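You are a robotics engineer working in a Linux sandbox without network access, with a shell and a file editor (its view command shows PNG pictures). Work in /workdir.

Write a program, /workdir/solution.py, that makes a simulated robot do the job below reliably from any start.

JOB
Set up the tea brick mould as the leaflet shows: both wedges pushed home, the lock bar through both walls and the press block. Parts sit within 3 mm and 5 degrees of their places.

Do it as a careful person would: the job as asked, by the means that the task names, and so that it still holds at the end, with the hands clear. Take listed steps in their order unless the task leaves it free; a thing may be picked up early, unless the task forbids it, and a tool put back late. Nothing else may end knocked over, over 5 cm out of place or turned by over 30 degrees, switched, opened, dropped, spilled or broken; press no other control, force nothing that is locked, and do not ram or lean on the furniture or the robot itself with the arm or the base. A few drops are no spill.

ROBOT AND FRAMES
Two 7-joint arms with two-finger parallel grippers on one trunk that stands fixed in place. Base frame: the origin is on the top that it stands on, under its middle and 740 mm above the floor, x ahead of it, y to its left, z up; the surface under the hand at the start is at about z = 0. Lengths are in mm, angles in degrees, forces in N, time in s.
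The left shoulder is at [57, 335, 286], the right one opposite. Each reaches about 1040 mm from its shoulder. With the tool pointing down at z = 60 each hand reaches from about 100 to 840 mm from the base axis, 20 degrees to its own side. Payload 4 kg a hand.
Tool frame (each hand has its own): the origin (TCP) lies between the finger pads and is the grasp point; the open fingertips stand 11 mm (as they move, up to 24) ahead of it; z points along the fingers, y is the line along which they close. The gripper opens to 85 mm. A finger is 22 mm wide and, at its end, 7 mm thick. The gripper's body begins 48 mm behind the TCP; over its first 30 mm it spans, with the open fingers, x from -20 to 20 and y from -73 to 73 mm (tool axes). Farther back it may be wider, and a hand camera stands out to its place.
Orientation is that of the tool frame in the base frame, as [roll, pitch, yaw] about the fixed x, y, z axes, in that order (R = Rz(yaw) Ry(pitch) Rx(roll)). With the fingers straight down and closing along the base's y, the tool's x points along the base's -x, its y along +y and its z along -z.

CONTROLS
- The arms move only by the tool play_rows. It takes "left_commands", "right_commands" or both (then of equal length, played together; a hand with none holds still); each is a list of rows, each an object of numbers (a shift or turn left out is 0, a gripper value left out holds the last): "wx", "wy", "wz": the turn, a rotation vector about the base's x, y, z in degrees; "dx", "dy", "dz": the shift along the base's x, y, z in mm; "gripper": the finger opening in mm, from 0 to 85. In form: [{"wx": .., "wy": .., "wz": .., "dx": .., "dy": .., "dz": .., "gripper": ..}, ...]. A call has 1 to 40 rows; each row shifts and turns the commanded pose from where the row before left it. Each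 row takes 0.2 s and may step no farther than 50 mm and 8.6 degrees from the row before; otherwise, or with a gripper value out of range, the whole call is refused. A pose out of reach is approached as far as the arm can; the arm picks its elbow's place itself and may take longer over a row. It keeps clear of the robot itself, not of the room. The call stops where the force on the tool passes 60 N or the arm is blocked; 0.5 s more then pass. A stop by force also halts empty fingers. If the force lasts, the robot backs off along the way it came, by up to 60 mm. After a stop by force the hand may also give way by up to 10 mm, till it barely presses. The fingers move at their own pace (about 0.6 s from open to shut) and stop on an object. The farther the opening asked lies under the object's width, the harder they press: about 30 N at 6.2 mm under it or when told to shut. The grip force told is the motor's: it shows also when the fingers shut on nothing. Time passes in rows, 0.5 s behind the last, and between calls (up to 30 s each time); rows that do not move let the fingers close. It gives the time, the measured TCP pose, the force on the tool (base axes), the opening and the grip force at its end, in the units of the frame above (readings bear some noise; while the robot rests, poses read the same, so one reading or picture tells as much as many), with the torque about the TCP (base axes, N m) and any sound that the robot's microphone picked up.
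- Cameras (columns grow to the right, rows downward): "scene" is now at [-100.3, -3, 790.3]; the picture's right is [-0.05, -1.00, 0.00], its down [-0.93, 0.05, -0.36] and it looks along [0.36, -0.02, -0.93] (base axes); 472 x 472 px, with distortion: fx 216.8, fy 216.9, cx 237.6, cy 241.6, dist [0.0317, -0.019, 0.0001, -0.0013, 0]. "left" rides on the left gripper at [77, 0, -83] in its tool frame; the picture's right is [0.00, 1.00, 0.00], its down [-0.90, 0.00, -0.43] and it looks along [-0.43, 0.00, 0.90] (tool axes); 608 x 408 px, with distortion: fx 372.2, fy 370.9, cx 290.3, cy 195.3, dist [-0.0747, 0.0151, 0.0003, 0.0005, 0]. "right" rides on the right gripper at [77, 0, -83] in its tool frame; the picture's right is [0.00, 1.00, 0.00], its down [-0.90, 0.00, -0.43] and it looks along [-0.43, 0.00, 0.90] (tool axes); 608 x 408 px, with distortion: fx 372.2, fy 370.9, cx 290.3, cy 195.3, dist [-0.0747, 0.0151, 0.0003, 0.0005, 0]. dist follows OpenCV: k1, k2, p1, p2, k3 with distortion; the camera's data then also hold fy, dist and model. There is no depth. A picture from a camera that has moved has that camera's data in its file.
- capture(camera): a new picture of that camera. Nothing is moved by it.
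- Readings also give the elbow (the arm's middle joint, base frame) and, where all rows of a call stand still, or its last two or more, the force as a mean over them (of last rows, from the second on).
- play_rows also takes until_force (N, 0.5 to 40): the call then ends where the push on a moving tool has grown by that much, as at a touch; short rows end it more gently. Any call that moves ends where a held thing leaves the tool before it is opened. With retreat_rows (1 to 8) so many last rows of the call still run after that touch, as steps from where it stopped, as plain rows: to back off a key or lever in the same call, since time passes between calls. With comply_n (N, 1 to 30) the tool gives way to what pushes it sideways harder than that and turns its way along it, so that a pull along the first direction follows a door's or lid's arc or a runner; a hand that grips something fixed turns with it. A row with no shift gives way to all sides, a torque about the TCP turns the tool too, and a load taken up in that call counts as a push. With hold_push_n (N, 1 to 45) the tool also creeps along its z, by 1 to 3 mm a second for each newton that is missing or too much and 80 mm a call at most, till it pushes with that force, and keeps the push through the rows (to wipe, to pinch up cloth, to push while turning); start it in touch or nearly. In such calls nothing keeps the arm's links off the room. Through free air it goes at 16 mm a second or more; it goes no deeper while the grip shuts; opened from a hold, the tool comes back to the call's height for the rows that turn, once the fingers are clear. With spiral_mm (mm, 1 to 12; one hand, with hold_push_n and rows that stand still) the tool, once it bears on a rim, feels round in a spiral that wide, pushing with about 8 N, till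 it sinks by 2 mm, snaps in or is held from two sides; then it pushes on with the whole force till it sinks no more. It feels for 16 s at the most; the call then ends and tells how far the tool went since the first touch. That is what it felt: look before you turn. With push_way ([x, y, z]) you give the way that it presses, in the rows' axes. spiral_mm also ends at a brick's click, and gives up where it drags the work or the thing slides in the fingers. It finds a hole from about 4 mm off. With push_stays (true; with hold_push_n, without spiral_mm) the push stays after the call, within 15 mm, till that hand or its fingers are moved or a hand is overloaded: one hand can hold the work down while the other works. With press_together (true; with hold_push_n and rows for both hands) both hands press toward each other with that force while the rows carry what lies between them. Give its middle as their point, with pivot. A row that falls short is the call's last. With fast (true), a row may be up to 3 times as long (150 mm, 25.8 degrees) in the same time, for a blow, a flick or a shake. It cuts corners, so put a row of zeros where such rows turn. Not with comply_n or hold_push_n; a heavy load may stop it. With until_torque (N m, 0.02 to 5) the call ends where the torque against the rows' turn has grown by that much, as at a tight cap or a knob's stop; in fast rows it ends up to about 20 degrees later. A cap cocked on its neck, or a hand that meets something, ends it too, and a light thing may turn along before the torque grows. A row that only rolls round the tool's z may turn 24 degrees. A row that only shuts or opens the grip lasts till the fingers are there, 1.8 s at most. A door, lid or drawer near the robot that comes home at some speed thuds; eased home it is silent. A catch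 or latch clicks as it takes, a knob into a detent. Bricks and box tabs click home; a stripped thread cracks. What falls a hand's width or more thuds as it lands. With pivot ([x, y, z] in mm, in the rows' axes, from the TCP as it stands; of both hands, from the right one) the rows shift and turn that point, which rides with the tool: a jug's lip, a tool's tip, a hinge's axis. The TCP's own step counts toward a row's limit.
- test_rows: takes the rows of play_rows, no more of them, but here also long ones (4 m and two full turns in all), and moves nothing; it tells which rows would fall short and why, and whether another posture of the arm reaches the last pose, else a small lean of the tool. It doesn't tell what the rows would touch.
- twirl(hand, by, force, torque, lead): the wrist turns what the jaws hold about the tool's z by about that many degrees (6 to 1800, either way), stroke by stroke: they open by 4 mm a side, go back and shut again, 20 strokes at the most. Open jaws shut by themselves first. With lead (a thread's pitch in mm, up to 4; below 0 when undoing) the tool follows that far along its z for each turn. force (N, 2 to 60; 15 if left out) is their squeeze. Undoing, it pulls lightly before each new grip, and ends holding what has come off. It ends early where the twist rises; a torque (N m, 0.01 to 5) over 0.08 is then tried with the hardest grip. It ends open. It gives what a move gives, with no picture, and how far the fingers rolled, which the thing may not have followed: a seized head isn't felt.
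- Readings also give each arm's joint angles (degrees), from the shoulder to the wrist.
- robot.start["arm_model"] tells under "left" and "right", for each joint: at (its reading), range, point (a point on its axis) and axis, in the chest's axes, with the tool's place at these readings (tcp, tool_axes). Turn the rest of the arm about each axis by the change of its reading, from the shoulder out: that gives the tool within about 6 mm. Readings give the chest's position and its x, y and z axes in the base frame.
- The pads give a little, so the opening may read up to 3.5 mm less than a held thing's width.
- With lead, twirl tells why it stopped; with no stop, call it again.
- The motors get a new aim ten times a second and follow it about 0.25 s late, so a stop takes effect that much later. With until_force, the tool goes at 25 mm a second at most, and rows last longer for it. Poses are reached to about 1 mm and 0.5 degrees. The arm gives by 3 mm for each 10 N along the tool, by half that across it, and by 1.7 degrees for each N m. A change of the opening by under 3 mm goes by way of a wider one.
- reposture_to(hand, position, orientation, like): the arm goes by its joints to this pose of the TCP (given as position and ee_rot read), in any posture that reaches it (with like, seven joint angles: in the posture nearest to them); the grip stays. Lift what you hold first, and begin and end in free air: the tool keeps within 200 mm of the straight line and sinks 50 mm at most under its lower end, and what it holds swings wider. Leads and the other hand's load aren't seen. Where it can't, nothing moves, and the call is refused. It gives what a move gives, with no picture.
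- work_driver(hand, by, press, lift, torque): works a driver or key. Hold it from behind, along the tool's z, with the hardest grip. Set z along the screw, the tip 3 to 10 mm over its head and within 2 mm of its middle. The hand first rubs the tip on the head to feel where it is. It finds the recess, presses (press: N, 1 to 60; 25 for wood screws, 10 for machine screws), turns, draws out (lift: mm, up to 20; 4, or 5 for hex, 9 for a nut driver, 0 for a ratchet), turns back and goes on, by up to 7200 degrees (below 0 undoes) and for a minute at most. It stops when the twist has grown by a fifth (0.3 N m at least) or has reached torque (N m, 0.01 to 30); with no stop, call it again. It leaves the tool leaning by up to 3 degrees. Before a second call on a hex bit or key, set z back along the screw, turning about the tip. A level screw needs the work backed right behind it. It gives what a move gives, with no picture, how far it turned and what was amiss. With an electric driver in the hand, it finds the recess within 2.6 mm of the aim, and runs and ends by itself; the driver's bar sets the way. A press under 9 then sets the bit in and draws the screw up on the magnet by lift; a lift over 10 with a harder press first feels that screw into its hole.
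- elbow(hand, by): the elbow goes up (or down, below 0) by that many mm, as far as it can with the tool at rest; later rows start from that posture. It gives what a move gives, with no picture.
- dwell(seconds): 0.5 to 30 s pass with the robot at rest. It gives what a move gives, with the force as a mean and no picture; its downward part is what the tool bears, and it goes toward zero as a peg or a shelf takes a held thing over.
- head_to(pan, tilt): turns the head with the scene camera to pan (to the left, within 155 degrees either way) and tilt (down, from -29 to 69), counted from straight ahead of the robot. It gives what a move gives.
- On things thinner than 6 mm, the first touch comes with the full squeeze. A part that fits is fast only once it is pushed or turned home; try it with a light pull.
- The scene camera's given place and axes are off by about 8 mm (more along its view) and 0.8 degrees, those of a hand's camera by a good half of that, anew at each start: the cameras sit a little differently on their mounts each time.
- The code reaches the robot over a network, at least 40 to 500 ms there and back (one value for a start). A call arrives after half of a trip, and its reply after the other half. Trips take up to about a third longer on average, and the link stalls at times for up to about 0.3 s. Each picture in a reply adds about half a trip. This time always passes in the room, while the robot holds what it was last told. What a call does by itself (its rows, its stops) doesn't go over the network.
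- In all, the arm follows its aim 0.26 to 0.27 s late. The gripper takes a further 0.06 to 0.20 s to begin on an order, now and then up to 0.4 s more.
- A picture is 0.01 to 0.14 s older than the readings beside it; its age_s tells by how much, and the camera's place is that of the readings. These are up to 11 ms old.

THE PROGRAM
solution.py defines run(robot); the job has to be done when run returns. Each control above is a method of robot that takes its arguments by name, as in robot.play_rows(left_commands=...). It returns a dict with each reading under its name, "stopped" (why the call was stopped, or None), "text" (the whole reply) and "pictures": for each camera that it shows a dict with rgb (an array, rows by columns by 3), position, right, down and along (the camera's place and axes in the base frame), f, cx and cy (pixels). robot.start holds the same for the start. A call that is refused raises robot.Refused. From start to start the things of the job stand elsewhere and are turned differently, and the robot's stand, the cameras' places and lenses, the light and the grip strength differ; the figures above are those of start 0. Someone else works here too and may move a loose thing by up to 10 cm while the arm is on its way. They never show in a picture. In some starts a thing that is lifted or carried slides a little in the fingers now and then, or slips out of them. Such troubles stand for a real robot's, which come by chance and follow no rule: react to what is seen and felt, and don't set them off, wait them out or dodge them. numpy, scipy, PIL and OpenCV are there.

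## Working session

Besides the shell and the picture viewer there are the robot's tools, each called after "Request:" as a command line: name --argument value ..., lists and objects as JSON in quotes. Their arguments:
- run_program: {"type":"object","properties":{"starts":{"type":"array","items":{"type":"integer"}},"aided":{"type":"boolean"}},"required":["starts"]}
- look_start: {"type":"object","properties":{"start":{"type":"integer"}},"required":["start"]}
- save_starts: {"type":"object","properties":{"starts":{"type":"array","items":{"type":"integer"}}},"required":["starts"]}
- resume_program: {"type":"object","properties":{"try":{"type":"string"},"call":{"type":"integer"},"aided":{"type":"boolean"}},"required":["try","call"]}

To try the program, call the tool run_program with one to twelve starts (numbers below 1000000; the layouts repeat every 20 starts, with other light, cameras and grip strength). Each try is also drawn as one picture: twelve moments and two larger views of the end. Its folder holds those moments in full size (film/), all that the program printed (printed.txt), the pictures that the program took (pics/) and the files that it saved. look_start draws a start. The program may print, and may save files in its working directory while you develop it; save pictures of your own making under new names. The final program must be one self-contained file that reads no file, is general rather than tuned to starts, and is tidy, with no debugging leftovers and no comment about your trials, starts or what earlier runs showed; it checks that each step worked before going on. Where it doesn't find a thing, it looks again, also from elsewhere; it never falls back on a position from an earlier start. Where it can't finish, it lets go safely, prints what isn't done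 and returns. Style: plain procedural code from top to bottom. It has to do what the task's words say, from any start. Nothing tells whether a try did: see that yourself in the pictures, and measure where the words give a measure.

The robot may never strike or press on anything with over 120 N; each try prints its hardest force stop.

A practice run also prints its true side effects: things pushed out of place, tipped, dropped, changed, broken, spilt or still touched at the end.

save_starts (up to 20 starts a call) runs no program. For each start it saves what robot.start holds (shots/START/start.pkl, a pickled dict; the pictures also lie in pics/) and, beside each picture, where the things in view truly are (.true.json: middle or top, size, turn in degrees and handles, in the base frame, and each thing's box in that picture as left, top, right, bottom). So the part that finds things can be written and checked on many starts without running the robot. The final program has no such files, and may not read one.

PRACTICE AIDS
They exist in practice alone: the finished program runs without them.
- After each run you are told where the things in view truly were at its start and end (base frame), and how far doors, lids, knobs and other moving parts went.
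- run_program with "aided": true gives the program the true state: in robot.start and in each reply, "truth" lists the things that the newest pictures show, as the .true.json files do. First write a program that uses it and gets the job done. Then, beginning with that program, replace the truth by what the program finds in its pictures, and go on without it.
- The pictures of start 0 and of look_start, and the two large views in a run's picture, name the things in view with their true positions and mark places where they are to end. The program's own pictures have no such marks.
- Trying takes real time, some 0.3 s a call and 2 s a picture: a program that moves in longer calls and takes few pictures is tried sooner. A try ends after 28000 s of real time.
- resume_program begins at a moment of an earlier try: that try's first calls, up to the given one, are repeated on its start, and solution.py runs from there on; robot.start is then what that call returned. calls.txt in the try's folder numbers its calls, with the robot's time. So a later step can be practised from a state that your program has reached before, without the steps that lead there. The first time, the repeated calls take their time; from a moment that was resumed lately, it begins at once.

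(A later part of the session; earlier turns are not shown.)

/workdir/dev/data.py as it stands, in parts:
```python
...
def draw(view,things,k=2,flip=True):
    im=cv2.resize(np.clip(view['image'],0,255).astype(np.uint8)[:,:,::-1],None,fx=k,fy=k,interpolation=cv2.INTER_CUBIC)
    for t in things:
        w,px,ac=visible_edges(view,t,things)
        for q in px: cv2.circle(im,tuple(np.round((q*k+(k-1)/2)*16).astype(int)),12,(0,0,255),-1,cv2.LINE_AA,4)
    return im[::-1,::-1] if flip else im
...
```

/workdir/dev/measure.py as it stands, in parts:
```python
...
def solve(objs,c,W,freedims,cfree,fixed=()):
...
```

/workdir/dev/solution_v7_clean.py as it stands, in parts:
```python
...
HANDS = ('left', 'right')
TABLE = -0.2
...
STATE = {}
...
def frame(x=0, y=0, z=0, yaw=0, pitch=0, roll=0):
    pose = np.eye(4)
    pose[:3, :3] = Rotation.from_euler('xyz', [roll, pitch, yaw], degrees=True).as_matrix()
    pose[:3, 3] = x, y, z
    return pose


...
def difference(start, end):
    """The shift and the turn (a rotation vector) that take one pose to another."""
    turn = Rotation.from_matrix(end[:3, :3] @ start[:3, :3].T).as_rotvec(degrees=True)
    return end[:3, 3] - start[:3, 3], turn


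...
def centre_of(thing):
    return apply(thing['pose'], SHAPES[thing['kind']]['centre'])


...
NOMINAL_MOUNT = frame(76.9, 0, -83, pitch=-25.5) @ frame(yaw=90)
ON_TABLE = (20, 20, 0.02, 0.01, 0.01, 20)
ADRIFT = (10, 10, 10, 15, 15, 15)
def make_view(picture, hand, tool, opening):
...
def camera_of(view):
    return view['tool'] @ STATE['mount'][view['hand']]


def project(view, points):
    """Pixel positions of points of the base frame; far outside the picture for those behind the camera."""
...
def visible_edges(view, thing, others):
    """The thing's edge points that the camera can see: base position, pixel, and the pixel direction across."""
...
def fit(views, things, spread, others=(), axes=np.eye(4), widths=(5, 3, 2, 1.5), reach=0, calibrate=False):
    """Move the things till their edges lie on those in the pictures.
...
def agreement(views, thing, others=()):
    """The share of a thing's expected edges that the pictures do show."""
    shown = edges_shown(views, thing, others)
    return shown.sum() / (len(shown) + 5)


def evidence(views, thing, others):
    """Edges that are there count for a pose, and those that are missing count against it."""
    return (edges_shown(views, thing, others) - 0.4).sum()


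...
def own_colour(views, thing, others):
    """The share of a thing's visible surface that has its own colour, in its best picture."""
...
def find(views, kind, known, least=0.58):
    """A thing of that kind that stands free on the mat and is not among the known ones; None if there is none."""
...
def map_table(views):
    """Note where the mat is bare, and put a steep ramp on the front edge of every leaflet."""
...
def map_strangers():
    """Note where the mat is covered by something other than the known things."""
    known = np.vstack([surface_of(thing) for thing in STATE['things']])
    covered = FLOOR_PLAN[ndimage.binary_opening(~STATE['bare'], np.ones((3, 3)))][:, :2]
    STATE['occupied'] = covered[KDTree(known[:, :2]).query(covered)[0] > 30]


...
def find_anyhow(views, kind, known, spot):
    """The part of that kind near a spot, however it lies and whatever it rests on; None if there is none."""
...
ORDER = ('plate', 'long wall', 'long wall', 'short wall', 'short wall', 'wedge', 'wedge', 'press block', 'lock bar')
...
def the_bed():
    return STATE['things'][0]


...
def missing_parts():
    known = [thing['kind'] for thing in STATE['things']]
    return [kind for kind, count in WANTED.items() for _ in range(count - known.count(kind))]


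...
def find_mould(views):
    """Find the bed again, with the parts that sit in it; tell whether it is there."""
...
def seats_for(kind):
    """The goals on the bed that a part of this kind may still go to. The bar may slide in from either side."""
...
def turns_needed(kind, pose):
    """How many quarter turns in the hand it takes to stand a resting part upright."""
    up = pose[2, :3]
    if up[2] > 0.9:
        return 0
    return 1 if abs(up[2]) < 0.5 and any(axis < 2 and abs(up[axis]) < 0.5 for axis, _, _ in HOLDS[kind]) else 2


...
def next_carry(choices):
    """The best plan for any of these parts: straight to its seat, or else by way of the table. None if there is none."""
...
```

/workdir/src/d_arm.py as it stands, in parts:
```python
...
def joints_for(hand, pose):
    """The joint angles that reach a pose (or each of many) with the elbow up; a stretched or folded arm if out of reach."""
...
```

```bash
cd /workdir && python - <<'EOF'
import cv2,numpy as np
names=['727_right','737_left','743_right','768_right','775_right','785_left','787_left','789_left','836_right','853_left','926_left','930_left']
ims=[]
for n in names:
    im=cv2.imread(f'runs/034_start217/pics/{n}.png'); im=cv2.resize(im,(456,306)); cv2.putText(im,n,(5,20),0,0.7,(0,0,255),2); ims.append(im)
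cv2.imwrite('/tmp/a.png',np.vstack([np.hstack(ims[i:i+3]) for i in range(0,12,3)]))
EOF
cat runs/034_start217/pics/785_left.json; sed -n '720,810p' runs/034_start217/calls.txt | awk '{printf "%s %s %s; ", $1,$2,substr($4,1,4)}'
```

```text
{"position": [410.1, 5.8, 219.6], "right": [0.0004, -1.0, 0.0005], "down": [-0.9022, -0.0002, 0.4312], "along": [-0.4312, -0.0007, -0.9022], "f": 372.2, "cx": 290.3, "cy": 195.3, "fy": 370.9, "dist": [-0.0747, 0.0151, 0.0003, 0.0005, 0], "model": "radial", "age_s": 0.034}720 2305.2 capt; 721 2311.4 repo; 722 2311.5 capt; 723 2318.2 repo; 724 2318.2 capt; 725 2348.4 play; 726 2353.9 repo; 727 2360.4 repo; 728 2361.8 play; 729 2363.4 play; 730 2366.9 play; 731 2368.1 play; 732 2372.1 play; 733 2373.5 play; 734 2377.3 play; 735 2378.7 play; 736 2382.7 play; 737 2384.8 play; 738 2386.6 play; 739 2392.2 repo; 740 2392.3 capt; 741 2398.6 repo; 742 2398.7 capt; 743 2405.0 repo; 744 2408.5 repo; 745 2408.6 capt; 746 2415.0 repo; 747 2415.1 capt; 748 2423.0 repo; 749 2428.5 repo; 750 2428.6 capt; 751 2432.9 repo; 752 2433.0 capt; 753 2437.3 repo; 754 2437.3 capt; 755 2443.0 repo; 756 2443.1 capt; 757 2447.2 repo; 758 2447.3 capt; 759 2451.5 repo; 760 2451.7 capt; 761 2461.2 repo; 762 2461.2 capt; 763 2469.8 repo; 764 2469.9 capt; 765 2474.7 repo; 766 2474.8 capt; 767 2479.2 repo; 768 2488.6 repo; 769 2488.7 capt; 770 2497.0 repo; 771 2497.1 capt; 772 2501.8 repo; 773 2501.9 capt; 774 2528.7 repo; 775 2530.9 play; 776 2531.0 capt; 777 2537.5 repo; 778 2537.6 capt; 779 2544.7 repo; 780 2544.8 capt; 781 2547.4 play; 782 2550.8 repo; 783 2554.1 repo; 784 2560.5 repo; 785 2562.7 play; 786 2562.7 capt; 787 2569.2 repo; 788 2569.3 capt; 789 2575.9 repo; 790 2576.0 capt; 791 2605.3 play; 792 2613.9 repo; 793 2615.9 play; 794 2619.2 repo; 795 2622.6 repo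; 796 2625.0 play; 797 2626.5 play; 798 2628.3 play; 799 2631.7 play; 800 2632.9 play; 801 2636.9 play; 802 2638.3 play; 803 2642.3 play; 804 2643.8 play; 805 2647.8 play; 806 2649.9 play; 807 2653.2 repo; 808 2656.5 repo; 809 2659.8 repo; 810 2659.9 capt; 
```

View /tmp/a.png

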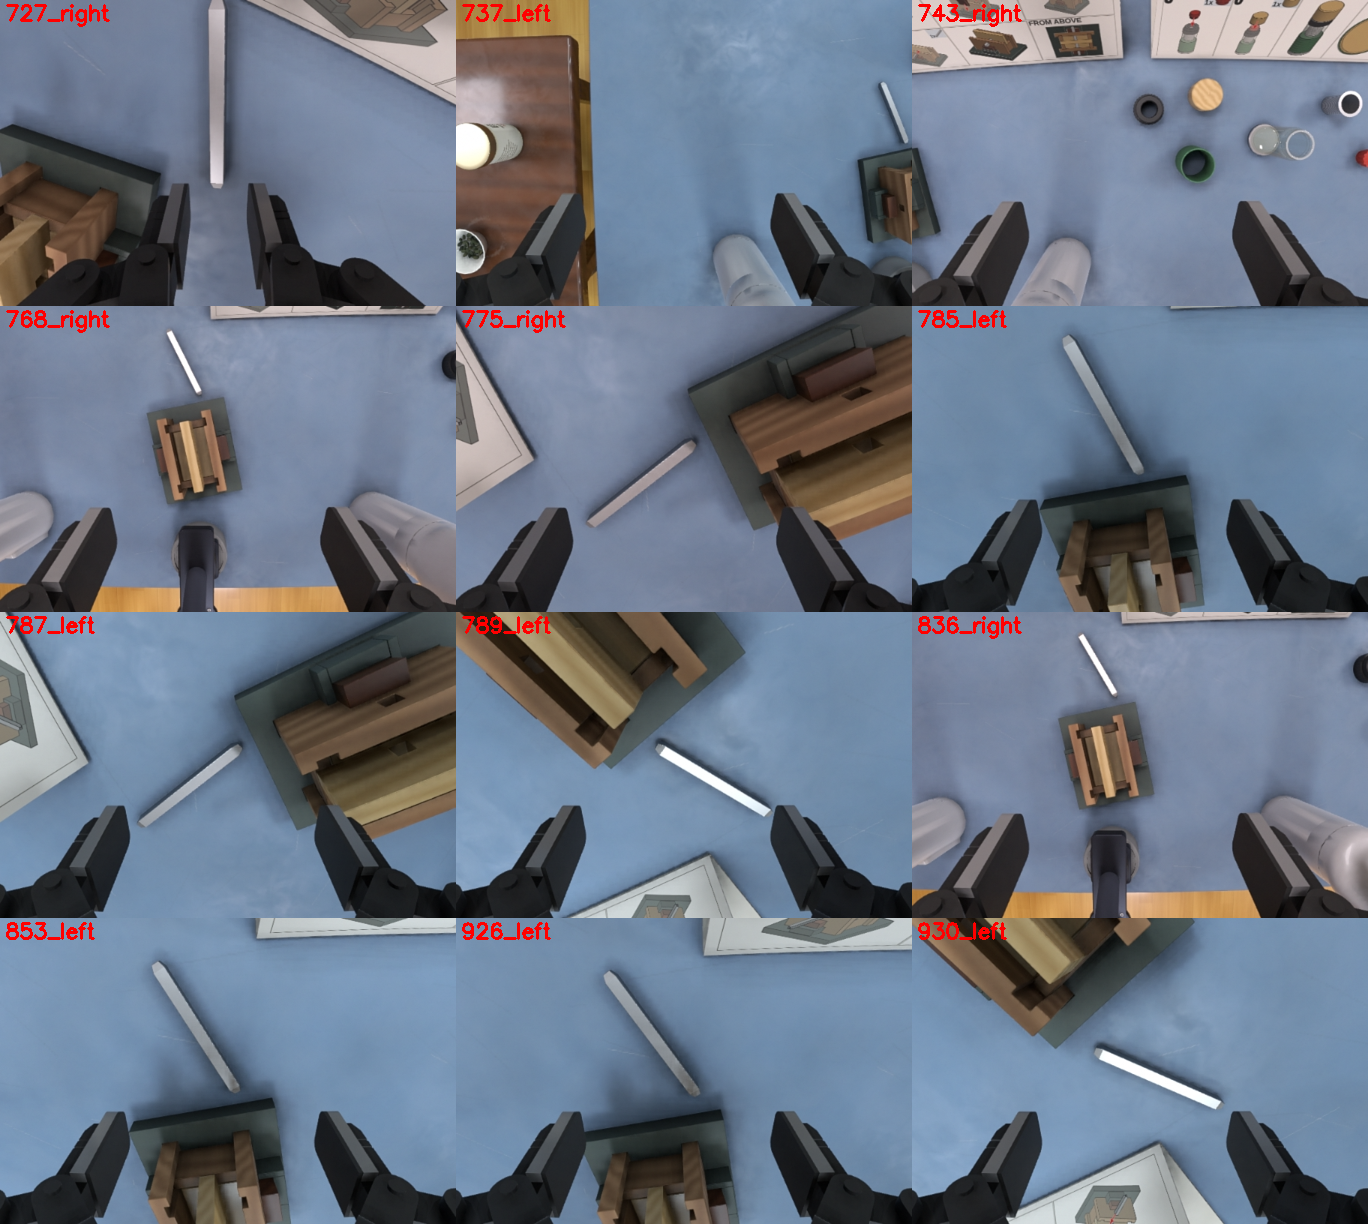

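```bash
cd /workdir && cat dev/data.py | head -30; cat > dev/t20.py <<'EOF'
exec(open('/workdir/dev/data.py').read())
import warnings, json, glob, os; warnings.simplefilter('ignore')
from PIL import Image
np.set_printoptions(precision=1, suppress=True, linewidth=200)
def six(T): return np.r_[T[:3, 3], Rotation.from_matrix(T[:3, :3]).as_euler('xyz', degrees=True)]
def load_views(run, a, b, opening=85):
    out=[]
    for f in sorted(glob.glob(f'/workdir/runs/{run}/pics/*.png')):
        n,hand=os.path.basename(f)[:-4].split('_')
        if a<=int(n)<=b and hand!='scene':
            j=json.load(open(f[:-4]+'.json')); cam=np.eye(4); cam[:3,:3]=Rotation.from_matrix(np.transpose([j['right'],j['down'],j['along']])).as_matrix(); cam[:3,3]=j['position']
            out.append(dict(make_view(dict(j,rgb=np.array(Image.open(f).convert('RGB'))),hand,cam@inv(NOMINAL_MOUNT),opening),n=int(n)))
    return out
if __name__=='__main__':
    R='034_start217'
    STATE.update(things=[], mount={hand: NOMINAL_MOUNT for hand in HANDS}, dropped=set(), failed={h:[] for h in HANDS})
    views=load_views(R,1,16); map_table(views)
    beds=[bed for view in views if (bed := find([view], 'bed', [], least=0.45))]
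    bed=dict(max(beds, key=lambda bed: bed['score']), parts=[]); STATE['things']=[bed]
    fit(views, [bed], ON_TABLE, reach=14, calibrate=True); close=[]
    for v in load_views(R,17,44):
        close.append(v); fit(views + close, [bed], ON_TABLE, reach=30, calibrate=True)
    for kind in missing_parts():
        if (thing := find(views, kind, STATE['things'])): STATE['things'].append(thing)
    fit(views + close, STATE['things'], ON_TABLE, widths=(3, 2, 1.5), calibrate=True)
    for t in STATE['things']: print(t['kind'],six(t['pose']))
    STATE['things']=[bed]
    for kind in ORDER[:-1]:
        g=seats_for(kind)[0]; bed['parts'].append(dict(kind=kind,seat=g['seat'],pose=g['pose']))
    STATE['things']+=bed['parts']
    pickle.dump(dict(STATE),open('/tmp/s217.pkl','wb'))
EOF
export OMP_NUM_THREADS=1 OPENBLAS_NUM_THREADS=1; python dev/t20.py
cat > dev/t21.py <<'EOF'
exec(open('/workdir/dev/t20.py').read().split("if __name__")[0])
R='034_start217'
for a,b,c,d in ((670,704,707,720),(737,772,775,789),(806,840,843,857),(878,913,916,930)):
    STATE.update(pickle.load(open('/tmp/s217.pkl','rb')))
    views=load_views(R,a,b); print([v['n'] for v in views])
    print(find_mould(views[:4]), six(the_bed()['pose']))
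    map_table(views)
    L=STATE['leaflets']; print(L[L[:,2]<1][::4,:2].T)
    close=load_views(R,c,d); print([v['n'] for v in close])
    cams=[camera_of(v) for v in close]
    A=sum(np.eye(3)-np.outer(c[:3,2],c[:3,2]) for c in cams); spot=np.linalg.solve(A,sum((np.eye(3)-np.outer(c[:3,2],c[:3,2]))@c[:3,3] for c in cams)); print('spot',spot)
    t=find_anyhow(close,'lock bar',STATE['things'],spot)
    if t:
        print(six(t['pose']),t['score'],turns_needed('lock bar',t['pose'])); STATE['things'].append(t); map_strangers()
        p=next_carry([t]); print(p and (p['hand'],six(p['grip']),p['cost'],'seat' in p['goal']))
EOF
python dev/t21.py
```

```text
import glob,pickle,sys,time
import numpy as np
np.set_printoptions(precision=2,suppress=True,linewidth=170)
for f in sorted(glob.glob('/workdir/src/*.py')): exec(compile(open(f).read(),f,'exec'))
build_shapes(); STATE.update(failed={h:[] for h in HANDS},dropped=set(),load={})
NAMES={'iron mould bed':('bed',0),'brass pattern plate':('plate',0),'long mould wall':('long wall',0),'short mould wall':('short wall',90),'dark wedge':('wedge',0),'press block':('press block',0),'steel lock bar':('lock bar',90)}
def true_things(truth):
    return [dict(kind=NAMES[t['name']][0],pose=frame(t['centre'][0],t['centre'][1],TABLE,t['yaw']+NAMES[t['name']][1])) for t in truth if t['name'] in NAMES]
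def old_view(s):
    T=np.eye(4); T[:3,3],T[:3,:3]=s['pose']
    v=make_view(s['pic'],s['hand'],T,s['opening']); v['rgb']=s['pic']['rgb']; return v
def survey_data(n):
    d=pickle.load(open(sorted(glob.glob(f'/workdir/runs/0[01][089]_start{n}/shots.pkl'))[0],'rb'))
    import json
    t=json.load(open(f'/workdir/shots/{n}/pics/000_scene.true.json'))['things']
    STATE['mount']={h:NOMINAL_MOUNT.copy() for h in HANDS}
    return [old_view(s) for s in d['shots']],true_things(t),t
def draw(view,things,k=2,flip=True):
    im=cv2.resize(np.clip(view['image'],0,255).astype(np.uint8)[:,:,::-1],None,fx=k,fy=k,interpolation=cv2.INTER_CUBIC)
    for t in things:
        w,px,ac=visible_edges(view,t,things)
        for q in px: cv2.circle(im,tuple(np.round((q*k+(k-1)/2)*16).astype(int)),12,(0,0,255),-1,cv2.LINE_AA,4)
    return im[::-1,::-1] if flip else im
def yaw_of(T): return np.degrees(np.arctan2(T[1,0],T[0,0]))
bed [184.5   6.4  -0.2  -0.    0.   11.7]
press block [ 248.9 -183.1   -0.2   -0.     0.     9. ]
long wall [423.1 222.5  -0.2   0.   -0.  -90.4]
long wall [ 384.3 -181.1   -0.2    0.    -0.   -84.5]
plate [310.3 159.   -0.2  -0.   -0.   77.8]
short wall [ 111.5 -210.    -0.2    0.    -0.   107.5]
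short wall [442.6 333.   -0.2   0.    0.   23.4]
wedge [182.8 195.6  -0.2   0.    0.  -53.7]
wedge [ 156.3 -316.6   -0.2    0.    -0.   105.8]
lock bar [375.2 -55.7  -0.2   0.   -0.   23.3]
[670, 672, 675, 677, 680, 682, 684, 686, 688, 690, 692, 694, 696, 700, 702, 704]
True [184.7   6.3  -0.2   0.   -0.   11.8]
[[  532.5   492.5   452.5   442.5   442.5   442.5   442.5   442.5   442.5   442.5   442.5   442.5   442.5   592.5   442.5   442.5   437.5   437.5   432.5   432.5   432.5   427.5   427.5   427.5
    397.5   397.5   397.5   297.5   297.5   297.5   347.5   347.5   297.5]
 [-1000.   -960.   -920.   -880.   -840.   -800.   -760.   -720.   -680.   -640.   -600.   -560.   -520.   -450.   -410.   -370.   -330.   -290.   -250.   -210.   -170.   -130.    -90.    -50.
    655.    695.    735.    775.    815.    855.    895.    935.    975. ]]
[707, 709, 711, 716, 718, 720]
spot [342.2 -66.6   3.4]
[ 356.8  -58.7   -0.1  -13.2   -0.1 -154.2] 0.6254875193797327 0
('left', array([ 20. ,   0. ,  29.7, 180. ,   0.1,   0. ]), np.float64(3.5587266505387434), True)
[737, 739, 743, 745, 748, 750, 752, 754, 756, 758, 760, 762, 764, 768, 770, 772]
True [185.2   6.4  -0.2  -0.    0.   12.4]
[[  532.5   492.5   452.5   442.5   442.5   442.5   442.5   442.5   442.5   442.5   442.5   442.5   442.5   592.5   442.5   442.5   437.5   437.5   432.5   432.5   432.5   427.5   427.5   427.5
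    397.5   397.5   397.5   297.5   297.5   297.5   347.5   347.5   317.5]
 [-1000.   -960.   -920.   -880.   -840.   -800.   -760.   -720.   -680.   -640.   -600.   -560.   -520.   -450.   -410.   -370.   -330.   -290.   -250.   -210.   -170.   -130.    -90.    -50.
    655.    695.    735.    775.    815.    855.    895.    935.    975. ]]
[775, 777, 779, 785, 787, 789]
spot [305.9   5.4   3.9]
[343.2  28.3  -0.7  14.7   0.2  26.4] 0.6101445859424401 0
None
[806, 808, 811, 813, 816, 818, 820, 822, 824, 826, 828, 830, 833, 836, 838, 840]
True [184.7   6.5  -0.2   0.   -0.   11.9]
[[  532.5   497.5   452.5   442.5   442.5   442.5   442.5   442.5   442.5   442.5   442.5   442.5   442.5   592.5   442.5   442.5   437.5   437.5   432.5   432.5   432.5   427.5   427.5   427.5
    397.5   397.5   397.5   297.5   297.5   297.5   347.5   347.5   317.5]
 [-1000.   -960.   -920.   -880.   -840.   -800.   -760.   -720.   -680.   -640.   -600.   -560.   -520.   -445.   -405.   -365.   -325.   -285.   -245.   -205.   -165.   -125.    -85.    -45.
    660.    700.    740.    780.    820.    860.    900.    940.    980. ]]
[843, 845, 847, 853, 855, 857]
spot [318.4   5.2   4.5]
[ 347.1   24.    -0.1  -16.6   -0.  -150. ] 0.6236556352055153 0
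None
[878, 880, 884, 886, 889, 891, 893, 895, 897, 899, 901, 903, 906, 909, 911, 913]
True [184.6   6.5  -0.2   0.   -0.   11.8]
[[  532.5   492.5   452.5   442.5   442.5   442.5   442.5   442.5   442.5   442.5   442.5   442.5   442.5   592.5   442.5   442.5   437.5   437.5   432.5   432.5   432.5   427.5   427.5   427.5
    397.5   397.5   397.5   297.5   297.5   297.5   352.5   352.5   297.5]
 [-1000.   -960.   -920.   -880.   -840.   -800.   -760.   -720.   -680.   -640.   -600.   -560.   -520.   -450.   -410.   -370.   -330.   -290.   -250.   -210.   -170.   -130.    -90.    -50.
    655.    695.    735.    775.    815.    855.    895.    935.    975. ]]
[916, 918, 920, 926, 928, 930]
spot [330.2  -0.9   4.2]
[353.9  17.4  -0.6  15.2   0.1  34. ] 0.6263288379771668 0
None
```

```bash
cd /workdir && cat > dev/t22.py <<'EOF'
exec(open('/workdir/dev/t20.py').read().split("if __name__")[0])
R='034_start217'; ims=[]
for c,d,p in ((707,720,(356.8,-58.7,-0.1,-154.2,0,-13.2)),(775,789,(343.2,28.3,-0.7,26.4,0,14.7)),(843,857,(347.1,24,-0.1,-150,0,-16.6)),(916,930,(353.9,17.4,-0.6,34,0,15.2))):
    STATE.update(pickle.load(open('/tmp/s217.pkl','rb'))); known=STATE['things']
    close=load_views(R,c,d)
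    t=dict(kind='lock bar',pose=frame(*p)); fit(close,[t],ADRIFT,known,widths=(2,1.5))
    print(six(t['pose']),evidence(close,t,known),agreement(close,t,known),own_colour(close,t,known),[round(agreement([v],t,known),2) for v in close])
    u=dict(kind='lock bar',pose=frame(*centre_of(t)[:2],TABLE,p[3])); fit(close,[u],ON_TABLE,known)
    print(six(u['pose']),evidence(close,u,known),agreement(close,u,known),own_colour(close,u,known),[round(agreement([v],u,known),2) for v in close])
    w=dict(u); fit(close,[w],ADRIFT,known,widths=(2,1.5)); print(six(w['pose']),evidence(close,w,known))
    if c==775:
        for v in close:
            x,y=(project(v,centre_of(u)[None])[0]*3).astype(int)
            ims.append(np.pad(draw(v,[u],3,False),((300,300),(300,300),(0,0)))[y+50:y+550,x+75:x+525])
cv2.imwrite('/tmp/a.png',np.vstack([np.hstack(ims[:3]),np.hstack(ims[3:])]))
EOF
export OMP_NUM_THREADS=1 OPENBLAS_NUM_THREADS=1; python dev/t22.py
```

```text
[ 356.8  -58.7   -0.1  -13.2   -0.1 -154.2] 313.9444816307242 0.624420490381816 0.7885696 [np.float64(0.63), np.float64(0.76), np.float64(0.47), np.float64(0.62), np.float64(0.57), np.float64(0.63)]
[ 357.9  -61.    -0.2   -0.    -0.  -154.2] 404.7380972280605 0.6912061440549967 0.57814395 [np.float64(0.57), np.float64(0.49), np.float64(0.33), np.float64(0.86), np.float64(0.91), np.float64(0.9)]
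[ 357.9  -60.9   -0.6    0.2    0.2 -154.3] 426.38346037315443
[343.1  28.3  -0.8  14.8   0.2  26.4] 289.39881002357777 0.6105485787718519 0.7866026 [np.float64(0.49), np.float64(0.74), np.float64(0.41), np.float64(0.77), np.float64(0.61), np.float64(0.58)]
[344.5  25.9  -0.2   0.    0.   26.4] 266.137344114333 0.5911268770725998 0.5451854 [np.float64(0.3), np.float64(0.59), np.float64(0.22), np.float64(0.9), np.float64(0.7), np.float64(0.79)]
[344.5  26.3  -2.1   0.2   0.2  26.4] 317.9209625062683
[ 347.2   24.    -0.1  -16.7    0.  -150. ] 312.1631975480778 0.6239445469661212 0.7465177 [np.float64(0.58), np.float64(0.62), np.float64(0.41), np.float64(0.71), np.float64(0.76), np.float64(0.59)]
[ 348.8   21.5   -0.2   -0.    -0.  -149.9] 313.32154959155855 0.6244567769225368 0.5597317 [np.float64(0.5), np.float64(0.38), np.float64(0.21), np.float64(0.91), np.float64(0.88), np.float64(0.79)]
[ 348.7   21.9   -1.2   -1.     0.5 -150.1] 344.6839975761528
[353.9  17.4  -0.6  15.2   0.1  34. ] 285.1785517712229 0.625460630391101 0.8265308 [np.float64(0.61), np.float64(0.53), np.float64(0.39), np.float64(0.82), np.float64(0.76), np.float64(0.59)]
[355.7  15.2  -0.2   0.    0.   34.1] 313.8532838742292 0.6250023693176258 0.5710475 [np.float64(0.48), np.float64(0.39), np.float64(0.2), np.float64(0.92), np.float64(0.87), np.float64(0.81)]
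[355.8  15.4  -0.5   1.    0.1  34. ] 320.8680540982138
```

View /tmp/a.png

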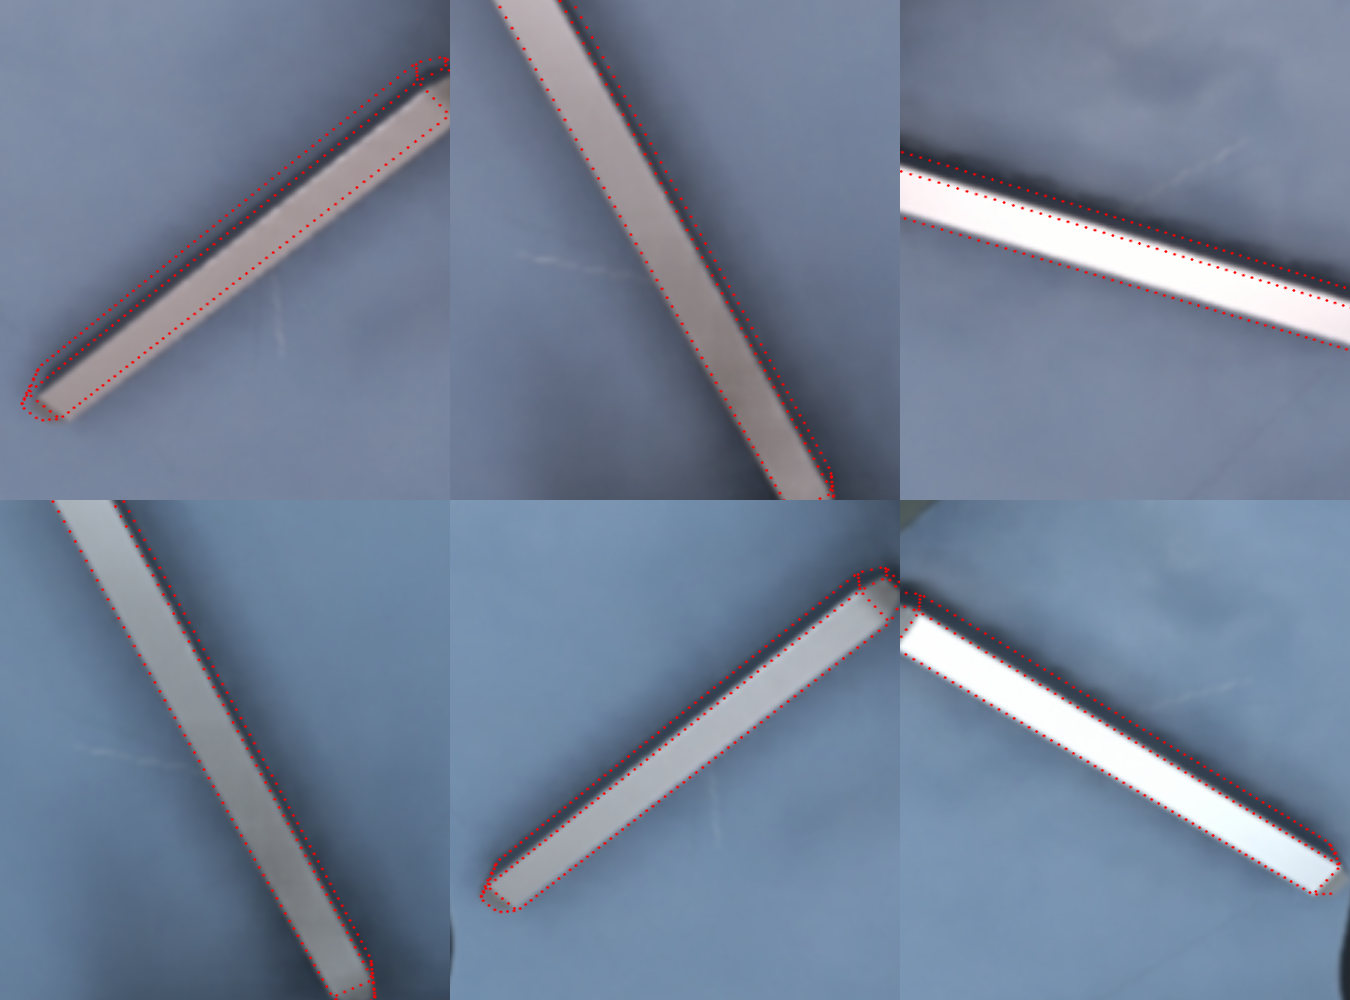

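```bash
cd /workdir && cat > dev/t23.py <<'EOF'
exec(open('/workdir/dev/t20.py').read().split("if __name__")[0])
R='034_start217'
STATE.update(pickle.load(open('/tmp/s217.pkl','rb'))); bed=the_bed()
print([np.concatenate(difference(NOMINAL_MOUNT, STATE['mount'][h])) for h in HANDS])
for a,b,things in ((1,44,[bed]),(247,286,STATE['things'][:7]),(700,790,STATE['things'])):
  for v in load_views(R,a,b):
    if len(visible_edges(v,bed,things)[0])>60:
        t=dict(kind='bed',pose=bed['pose']); fit([v],[t],ON_TABLE,things[1:],reach=10)
        print(v['n'],v['hand'],six(v['tool']),joints_for(v['hand'],v['tool']).round(),'%.2f'%agreement([v],bed,things),'%.2f'%agreement([v],t,things[1:]),(six(t['pose'])-six(bed['pose']))[[0,1,5]])
EOF
export OMP_NUM_THREADS=1 OPENBLAS_NUM_THREADS=1; python dev/t23.py
```

```text
[array([ 2. , -1.8, -6.8, -0. ,  0.1,  0. ]), array([-3.7,  0.4,  4.3, -0.3,  0.3, -0.1])]
7 left [ 287.2  449.1  415.1 -179.9  -20.1   -0.1] [-44. -20.   0. 106. -14.  80.  45.] 0.88 0.89 [-0.1 -0.3  0. ]
10 left [ 287.   148.6  415.1 -179.7  -19.7    0. ] [ 56. -13.   0. 101.  17.  81. -57.] 0.83 0.83 [-0.1 -0.  -0. ]
13 right [ 286.  -450.1  415.9  179.7  -19.9    0.1] [-45. -20.   0. 105. -14.  80.  45.] 0.87 0.87 [-0.2  0.2  0.4]
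16 right [ 285.9 -150.2  415.5  179.7  -19.9   -0.1] [ 56. -13.   0. 101.  17.  81. -58.] 0.85 0.86 [ 0.1 -0.1 -0. ]
20 right [ 210.3    7.5  143.8 -180.     0.3   -0.1] [ 66.  21.   0. 115.  -0.  44. -66.] 0.60 0.87 [-1.5 -0.2  0. ]
22 right [197.8  30.1 143.1 180.    0.2  59.7] [ 69.  23.   0. 112.   0.  45.  -9.] 0.81 0.83 [-0.1  0.1  0. ]
25 right [ 170.7   30.9  143.  -179.9   -0.1  120. ] [ 73.  22.   0. 114.  -0.  45.  47.] 0.37 0.83 [0.2 1.2 0. ]
28 right [ 165.4  -11.   142.9  179.9   -0.  -135.3] [ 72.  18.   0. 121.  -0.  42. 153.] 0.16 0.83 [-1.9  1.8 -0.1]
35 left [ 198.3   29.3  143.6 -179.9    0.3   59.6] [  65.   17.    0.  122.   -0.   41. -124.] 0.83 0.85 [ 0.2  0.  -0. ]
38 left [ 211.3    6.1  143.1 -179.9    0.1    0.1] [ 65.  20.   0. 117.  -0.  43. -65.] 0.85 0.87 [-0.2 -0.1 -0. ]
41 left [ 172.3  -16.6  143.   179.9   -0.1 -119.8] [ 72.  21.   0. 116.  -0.  44.  48.] 0.83 0.85 [ 0.2 -0.1  0. ]
44 left [ 166.5   25.   142.6 -179.9   -0.1  135.2] [ 71.  16.   0. 123.  -0.  41. 154.] 0.83 0.84 [-0.1 -0.1  0. ]
247 right [ 285.4 -450.   415.8 -179.8  -20.2   -0.1] [-45. -20.   0. 105. -15.  81.  46.] 0.86 0.87 [-0.   0.1  0.4]
249 right [ 285.8 -150.4  415.2 -179.9  -19.9    0.1] [ 56. -14.   0. 101.  17.  81. -57.] 0.81 0.87 [0.6 0.2 0. ]
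253 left [ 407.1  118.9  415.  -179.9  -20.    -0.1] [ 41.   1.   0.  89.  13.  75. -43.] 0.80 0.84 [-0.2  0.4 -0. ]
255 left [407.3 398.9 415.8 179.8 -19.7   0. ] [-16.  -8.   0.  97.  -6.  72.  17.] 0.84 0.93 [-0.6 -0.3 -0.1]
259 right [ 405.7 -120.   415.2  179.9  -19.9    0.2] [ 41.   1.   0.  89.  14.  75. -43.] 0.81 0.83 [0.3 0.2 0. ]
261 right [ 405.4 -399.7  415.5 -179.9  -19.7   -0.1] [-16.  -9.   0.  98.  -6.  72.  17.] 0.88 0.89 [-0.  -0.6  0.4]
266 left [ 186.7   29.2  415.  -179.8  -19.7   -0.1] [ 86.  -2.   0.  92.  20.  89. -86.] 0.78 0.78 [-0.   0.3 -0. ]
270 left [ 356.6  279.   415.3 -179.8  -19.8   -0.1] [ 15. -16.   0. 103.   6.  74. -16.] 0.88 0.92 [-0.4  0.3 -0.1]
273 right [185.2 -29.9 415.2 179.8 -20.    0. ] [ 86.  -2.   0.  92.  20.  89. -87.] 0.83 0.83 [ 0.3  0.2 -0.1]
278 right [ 355.4 -280.3  415.9 -179.8  -20.1   -0.3] [ 15. -16.   0. 103.   5.  74. -16.] 0.79 0.79 [ 0.1 -0.2 -0.1]
281 right [ 329.3   52.   137.4  179.9    0.1 -104.9] [  55.   32.    0.   97.   -0.   51. -159.] 0.14 0.92 [-2.6  1.9 -0. ]
283 right [362.   78.5 136.7 179.9   0.   -0.3] [ 54.  36.   0.  88.   0.  56. -54.] 0.33 0.89 [-1.9 -0.1  0.1]
286 right [ 322.1  100.5  136.1 -179.9   -0.   119.9] [59. 36.  0. 89. -0. 55. 61.] 0.65 0.89 [-0.1  0.5  0.1]
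700 right [185.9 -30.2 415.7 179.9 -19.6   0.2] [ 86.  -2.   0.  92.  20.  89. -86.] 0.81 0.81 [ 0.2 -0.1 -0. ]
704 right [ 355.7 -280.   415.7 -180.   -20.2   -0.2] [ 15. -16.   0. 103.   5.  74. -16.] 0.80 0.79 [ 0.2 -0.1 -0.1]
707 right [ 328.1  -88.8  136.2  180.    -0.1 -120.1] [  42.   21.    0.  117.    0.   42. -162.] 0.32 0.81 [-1.6  2.7 -0.2]
709 right [368.3 -66.2 136.7 179.8   0.2  -0.1] [ 41.  26.   0. 109.   0.  46. -41.] 0.45 0.84 [-2.1  0.1  0.1]
711 right [328.7 -43.3 136.3 180.    0.1 119.9] [ 47.  24.   0. 111.   0.  45.  73.] 0.43 0.87 [0.1 1.  0.1]
716 left [ 369.8  -66.6  135.1 -179.9    0.1   -0.3] [ 52.  36.   0.  89.  -0.  55. -52.] 0.73 0.86 [-0.7  0.3  0. ]
718 left [ 335.7  -92.9  136.5  179.9    0.  -104.9] [57. 36.  0. 89. -0. 55. 48.] 0.74 0.79 [-0.   0.5 -0.1]
727 right [ 348.2  -85.9  106.3 -169.     0.2   25.8] [ 31.  26.   0. 118. -19.  37.   9.] 0.21 0.49 [-1.4 -0.1  0. ]
737 left [ 287.1  449.1  414.9 -180.   -20.    -0.2] [-45. -20.   0. 105. -14.  80.  45.] 0.80 0.89 [ 0.3 -0.8  0.1]
739 left [286.8 149.3 415.3 179.8 -19.8   0.1] [ 56. -13.   0. 101.  16.  81. -57.] 0.81 0.81 [-0.2  0.   0.1]
743 right [ 285.8 -449.5  415.5  180.   -20.2   -0.1] [-45. -20.   0. 106. -14.  80.  46.] 0.83 0.86 [0.  0.4 0.4]
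745 right [ 285.8 -150.   415.5 -179.9  -20.    -0.3] [ 56. -13.   0. 101.  17.  81. -58.] 0.52 0.89 [1.7 1.3 0. ]
748 left [ 407.   118.4  415.8 -179.8  -20.    -0.1] [ 41.   1.   0.  89.  14.  75. -43.] 0.84 0.87 [-0.3  0.2 -0.1]
750 left [407.  398.7 415.  179.9 -19.9  -0.2] [-16.  -9.   0.  98.  -6.  72.  17.] 0.83 0.90 [-0.5 -0.3 -0.1]
754 right [ 405.9 -119.7  415.5  179.9  -20.    -0.1] [ 41.   1.   0.  89.  14.  75. -43.] 0.82 0.84 [0.3 0.2 0.1]
756 right [ 405.9 -399.7  415.4 -179.9  -19.9   -0.2] [-16.  -9.   0.  98.  -6.  72.  17.] 0.88 0.88 [-0.2 -0.7  0.4]
760 left [ 186.9   28.6  415.2 -179.8  -19.7   -0.2] [ 86.  -2.   0.  92.  20.  89. -86.] 0.82 0.83 [0.1 0.2 0. ]
764 left [356.8 279.2 415.4 179.8 -19.9   0.2] [ 15. -16.   0. 103.   5.  74. -15.] 0.85 0.91 [-0.6 -0.2  0.1]
768 right [185.9 -30.5 415.7 179.8 -20.    0.2] [ 86.  -2.   0.  92.  20.  89. -86.] 0.81 0.83 [0.4 0.1 0. ]
772 right [ 355.6 -279.9  415.3  179.8  -20.1   -0.1] [ 15. -16.   0. 103.   6.  74. -16.] 0.81 0.80 [ 0.3 -0.1 -0. ]
775 right [ 298.1  -19.9  135.6  180.    -0.1 -104.9] [  52.   24.    0.  112.    0.   44. -157.] 0.31 0.82 [-2.3  2.1 -0.1]
777 right [ 332.1    6.1  136.9 -180.     0.2   -0.4] [ 51.  28.   0. 104.  -0.  48. -51.] 0.42 0.89 [-2.  -0.2 -0. ]
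779 right [286.7  24.5 136.6 179.9   0.1 135. ] [ 57.  27.   0. 106.   0.  47.  77.] 0.32 0.85 [ 0.3  1.4 -0. ]
785 left [333.1   5.7 136.7 180.    0.    0. ] [ 50.  27.   0. 105.  -0.  47. -50.] 0.73 0.88 [-0.6  0.   0. ]
787 left [ 299.6  -20.6  135.8 -179.9    0.1 -105. ] [ 56.  28.   0. 105.   0.  47.  49.] 0.84 0.87 [ 0.   0.2 -0.1]
789 left [ 284.1   18.1  135.7 -179.8   -0.1  149.8] [ 54.  23.   0. 113.  -0.  44. 156.] 0.88 0.91 [ 0.1 -0.1  0. ]
```

```bash
cd /workdir && cat > dev/t24.py <<'EOF'
exec(open('/workdir/dev/t20.py').read().split("if __name__")[0])
for R in sys.argv[1:]:
    STATE.update(things=[], mount={hand: NOMINAL_MOUNT for hand in HANDS}, dropped=set(), failed={h:[] for h in HANDS})
    allv=load_views(R,1,70); views=allv[:4]; map_table(views)
    beds=[bed for view in views if (bed := find([view], 'bed', [], least=0.45))]
    bed=dict(max(beds, key=lambda bed: bed['score']), parts=[]); STATE['things']=[bed]
    fit(views, [bed], ON_TABLE, reach=14, calibrate=True); close=[]
    def show(): print(R,six(bed['pose'])[[0,1,5]],' '.join('%.2f'%agreement([v],bed) for v in views+close),*[np.concatenate(difference(NOMINAL_MOUNT, STATE['mount'][h])) for h in HANDS])
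    for v in allv[4:12]:
        close.append(v); fit(views + close, [bed], ON_TABLE, reach=30, calibrate=True)
        if len(sys.argv)==2: show()
    show()
    for kind in missing_parts():
        if (thing := find(views, kind, STATE['things'])): STATE['things'].append(thing)
    fit(views + close, STATE['things'], ON_TABLE, widths=(3, 2, 1.5), calibrate=True); show()
    for v in close:
        t=dict(kind='bed',pose=bed['pose']); fit([v],[t],ON_TABLE,reach=10); print(v['hand'][0],(six(t['pose'])-six(bed['pose']))[[0,1]],end=' ')
    print()
EOF
export OMP_NUM_THREADS=1 OPENBLAS_NUM_THREADS=1; python dev/t24.py 034_start217; python dev/t24.py 034_start21{0,1,2,3,4,5,6,8,9}
```

```text
034_start217 [182.9   6.1  11.7] 0.89 0.83 0.87 0.85 0.87 [-0.1 -0.8 -8.3  0.1  0.2  0.1] [-2.7  0.3  4.9 -0.4  0.  -0.1]
034_start217 [183.5   7.6  11.7] 0.89 0.83 0.87 0.85 0.87 0.84 [ 0.4 -2.4 -8.1  0.1  0.2  0.1] [-2.2 -1.2  5.  -0.4  0.  -0.1]
034_start217 [183.5   7.4  11.7] 0.89 0.83 0.87 0.85 0.87 0.82 0.84 [ 0.5 -2.2 -8.   0.1  0.2  0.1] [-2.2 -1.   4.9 -0.4  0.  -0.1]
034_start217 [183.4   7.3  11.7] 0.89 0.83 0.87 0.85 0.86 0.82 0.83 0.82 [ 0.5 -2.1 -7.9  0.1  0.1  0.1] [-2.4 -1.   4.9 -0.4  0.1 -0.1]
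034_start217 [183.4   7.3  11.7] 0.89 0.82 0.87 0.85 0.86 0.82 0.83 0.82 0.84 [ 2.7 -3.4 -6.  -0.1 -0.1  0. ] [-2.4 -1.   4.8 -0.4  0.1 -0.1]
034_start217 [183.5   7.3  11.7] 0.89 0.83 0.87 0.85 0.86 0.83 0.84 0.81 0.82 0.64 [ 2.5 -3.2 -6.1 -0.  -0.1  0. ] [-2.4 -1.   4.9 -0.4  0.1 -0.1]
034_start217 [183.5   7.3  11.7] 0.89 0.83 0.87 0.85 0.85 0.83 0.84 0.81 0.72 0.75 0.28 [ 2.  -3.1 -6.1 -0.  -0.1  0. ] [-2.4 -1.   4.9 -0.4  0.1 -0.1]
034_start217 [184.5   6.5  11.6] 0.89 0.83 0.86 0.86 0.57 0.82 0.50 0.18 0.82 0.86 0.80 0.83 [ 2.1 -1.6 -7.2  0.   0.1  0.1] [-3.9  0.3  4.7 -0.3  0.3 -0. ]
034_start217 [184.5   6.5  11.6] 0.89 0.83 0.86 0.86 0.57 0.82 0.50 0.18 0.82 0.86 0.80 0.83 [ 2.1 -1.6 -7.2  0.   0.1  0.1] [-3.9  0.3  4.7 -0.3  0.3 -0. ]
034_start217 [184.5   6.4  11.7] 0.88 0.83 0.87 0.85 0.60 0.81 0.37 0.16 0.83 0.85 0.83 0.83 [ 2.  -1.8 -6.8 -0.   0.1  0. ] [-3.7  0.4  4.3 -0.3  0.3 -0.1]
r [-1.5 -0.2] r [-0.1  0.1] r [0.2 1.2] r [-1.9  1.8] l [0.2 0. ] l [-0.2 -0.1] l [ 0.2 -0.1] l [-0.1 -0.1] 
034_start210 [218.  124.1  84.7] 0.85 0.79 0.00 0.80 0.70 0.74 0.53 0.27 0.87 0.84 0.85 0.82 [-6.2 -0.5  2.2  0.2 -0.1 -0.2] [-0.9 -0.5 -1.3 -0.  -0.1 -0.1]
034_start210 [218.  124.1  84.7] 0.85 0.80 0.00 0.81 0.74 0.73 0.51 0.28 0.85 0.84 0.84 0.81 [-6.2 -0.6  2.4  0.2 -0.1 -0.2] [-0.8 -0.5 -1.7 -0.1 -0.1 -0. ]
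r [0.4 0.2] r [-0.1 -0.7] r [ 0.3 -1.8] r [ 2.3 -1.5] l [-0.  0.] l [-0.1  0. ] l [-0.1 -0. ] l [-0.1  0. ] 
034_start211 [300.2 -30.  169.8] 0.84 0.89 0.88 0.79 0.38 0.86 0.84 0.69 0.85 0.88 0.82 0.78 [-1.1  3.1  5.3 -0.1 -0.3  0.1] [2.4 3.4 0.4 0.1 0.1 0.2]
034_start211 [300.2 -30.  169.7] 0.83 0.89 0.87 0.79 0.39 0.85 0.84 0.71 0.85 0.84 0.82 0.79 [-1.3  2.9  5.6 -0.1 -0.3  0.1] [2.4 3.5 0.5 0.1 0.1 0.2]
r [-0.7 -0.8] r [ 0.  -0.2] r [-0.2 -0.1] r [-0.8 -0. ] l [0.1 0.1] l [-0.   0.2] l [0.2 0.1] l [0.2 0.2] 
034_start212 [273.9  11.   91. ] 0.83 0.73 0.90 0.85 0.35 0.48 0.84 0.52 0.82 0.84 0.82 0.79 [ -2.4   2.1 -12.2   0.4  -0.3  -0.2] [-1.6 -1.2 -2.   0.4 -0.1  0.5]
034_start212 [273.9  11.   91. ] 0.78 0.76 0.90 0.84 0.33 0.48 0.83 0.52 0.82 0.84 0.81 0.77 [ -2.4   1.7 -12.1   0.3  -0.3  -0.2] [-1.2 -1.4 -2.4  0.4 -0.2  0.4]
r [-2.1 -0.6] r [-0.6 -0.8] r [-0.1  0.1] r [-0.8  1. ] l [0.1 0.1] l [0.  0.1] l [ 0.1 -0.1] l [0.3 0. ] 
034_start213 [316.8 -15.9  86.1] 0.88 0.83 0.82 0.78 0.25 0.62 0.84 0.38 0.82 0.86 0.82 0.84 [ 1.3  3.1  4.7  0.2 -0.  -0.2] [ 3.2 -0.6 -6.4 -0.1 -0.7 -0.2]
034_start213 [316.9 -16.   86.1] 0.82 0.83 0.81 0.78 0.24 0.59 0.84 0.38 0.83 0.86 0.83 0.84 [ 1.3  2.9  4.8  0.2 -0.  -0.2] [ 2.8 -0.4 -6.3  0.  -0.6 -0.2]
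r [-2.4 -1.4] r [-0.3 -1.4] r [-0.  0.] r [-1.2  1. ] l [ 0.1 -0.2] l [-0.   0.1] l [ 0.1 -0.1] l [-0.   0.2] 
034_start214 [ 299.  -103.3   97.5] 0.00 0.85 0.84 0.73 0.40 0.70 0.85 0.71 0.86 0.80 0.76 0.76 [-5.4 -0.2 10.6 -0.7 -0.5 -0.1] [ 1.7  0.1 -5.1 -0.   0.   0.2]
034_start214 [ 299.  -103.3   97.6] 0.00 0.85 0.80 0.78 0.40 0.65 0.85 0.72 0.86 0.78 0.76 0.77 [-5.1 -0.2 10.9 -0.7 -0.6 -0.2] [ 1.5  0.6 -4.7  0.1  0.   0.3]
r [-0.9 -1.1] r [-0.3 -0.8] r [0. 0.] r [-0.6 -0. ] l [0.  0.1] l [0.2 0.1] l [0.3 0.1] l [0.3 0.1] 
034_start215 [277.7 -22.6  84.2] 0.86 0.84 0.85 0.79 0.46 0.66 0.77 0.64 0.87 0.86 0.86 0.81 [ 0.9 -2.2 -3.4 -0.1 -0.6  0.5] [ 2.6 -6.  -1.3 -0.3 -0.1  0.2]
034_start215 [277.7 -22.5  84.2] 0.86 0.84 0.86 0.78 0.44 0.66 0.76 0.70 0.85 0.85 0.84 0.78 [ 0.9 -2.2 -3.1 -0.1 -0.6  0.5] [ 2.9 -6.  -1.2 -0.3 -0.2  0.3]
r [0.7 1.1] r [0.1 1.3] r [0.1 0.5] r [0.5 0.3] l [ 0.  -0.2] l [-0.1 -0. ] l [-0.1 -0.2] l [-0.3 -0.1] 
034_start216 [302.3 -13.9  87.7] 0.85 0.82 0.82 0.81 0.27 0.61 0.82 0.55 0.83 0.84 0.79 0.79 [-6.3 -2.5  2.5 -0.2 -0.3  0.2] [-5.3  1.2  4.3 -0.7 -0.2  0.4]
034_start216 [302.3 -13.9  87.7] 0.77 0.82 0.79 0.82 0.27 0.59 0.83 0.51 0.83 0.83 0.81 0.79 [-6.4 -2.8  2.6 -0.2 -0.3  0.2] [-5.5  1.3  4.4 -0.6 -0.1  0.3]
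r [-1.6 -1.7] r [-0.1 -1.5] r [-0.1 -0.3] r [-1.   0.4] l [-0.  -0.1] l [ 0.1 -0.1] l [0.1 0.2] l [-0.   0.2] 
034_start218 [273.3  47.    7. ] 0.82 0.74 0.55 0.89 0.74 0.83 0.68 0.65 0.75 0.83 0.78 0.76 [  0.9  -3.1 -10.   -0.1  -0.5   0.2] [ 0.8  0.4 -2.6 -0.   0.1 -0.2]
034_start218 [273.3  46.9   7.1] 0.82 0.73 0.52 0.88 0.75 0.83 0.67 0.66 0.73 0.81 0.78 0.76 [ 1.2 -3.1 -9.9 -0.1 -0.6  0.2] [ 0.6  0.4 -2.6  0.   0.2 -0.4]
r [-0.6 -0. ] r [-0.2  0. ] r [-0.7  0.3] r [-1.1  0. ] l [ 0.4 -0.1] l [ 0.3 -0.1] l [ 0.5 -0. ] l [ 0.2 -0.3] 
034_start219 [202.8 -32.  150.8] 0.76 0.85 0.87 0.83 0.82 0.81 0.79 0.76 0.82 0.70 0.33 0.69 [-0.2  4.8  1.   0.3 -0.3  0.2] [-8.6 -3.4 10.5 -0.   0.3 -0.1]
034_start219 [202.8 -32.1 150.8] 0.74 0.85 0.87 0.83 0.82 0.82 0.79 0.75 0.81 0.65 0.36 0.65 [-0.6  4.4  1.7  0.2 -0.2  0.2] [-8.5 -3.4 10.5 -0.1  0.3 -0.1]
r [ 0.1 -0.1] r [-0.1 -0.1] r [-0.3  0. ] r [-0.5  0.1] l [0.2 0.2] l [0.1 0.6] l [0.9 1. ] l [0.6 0.3] 
```

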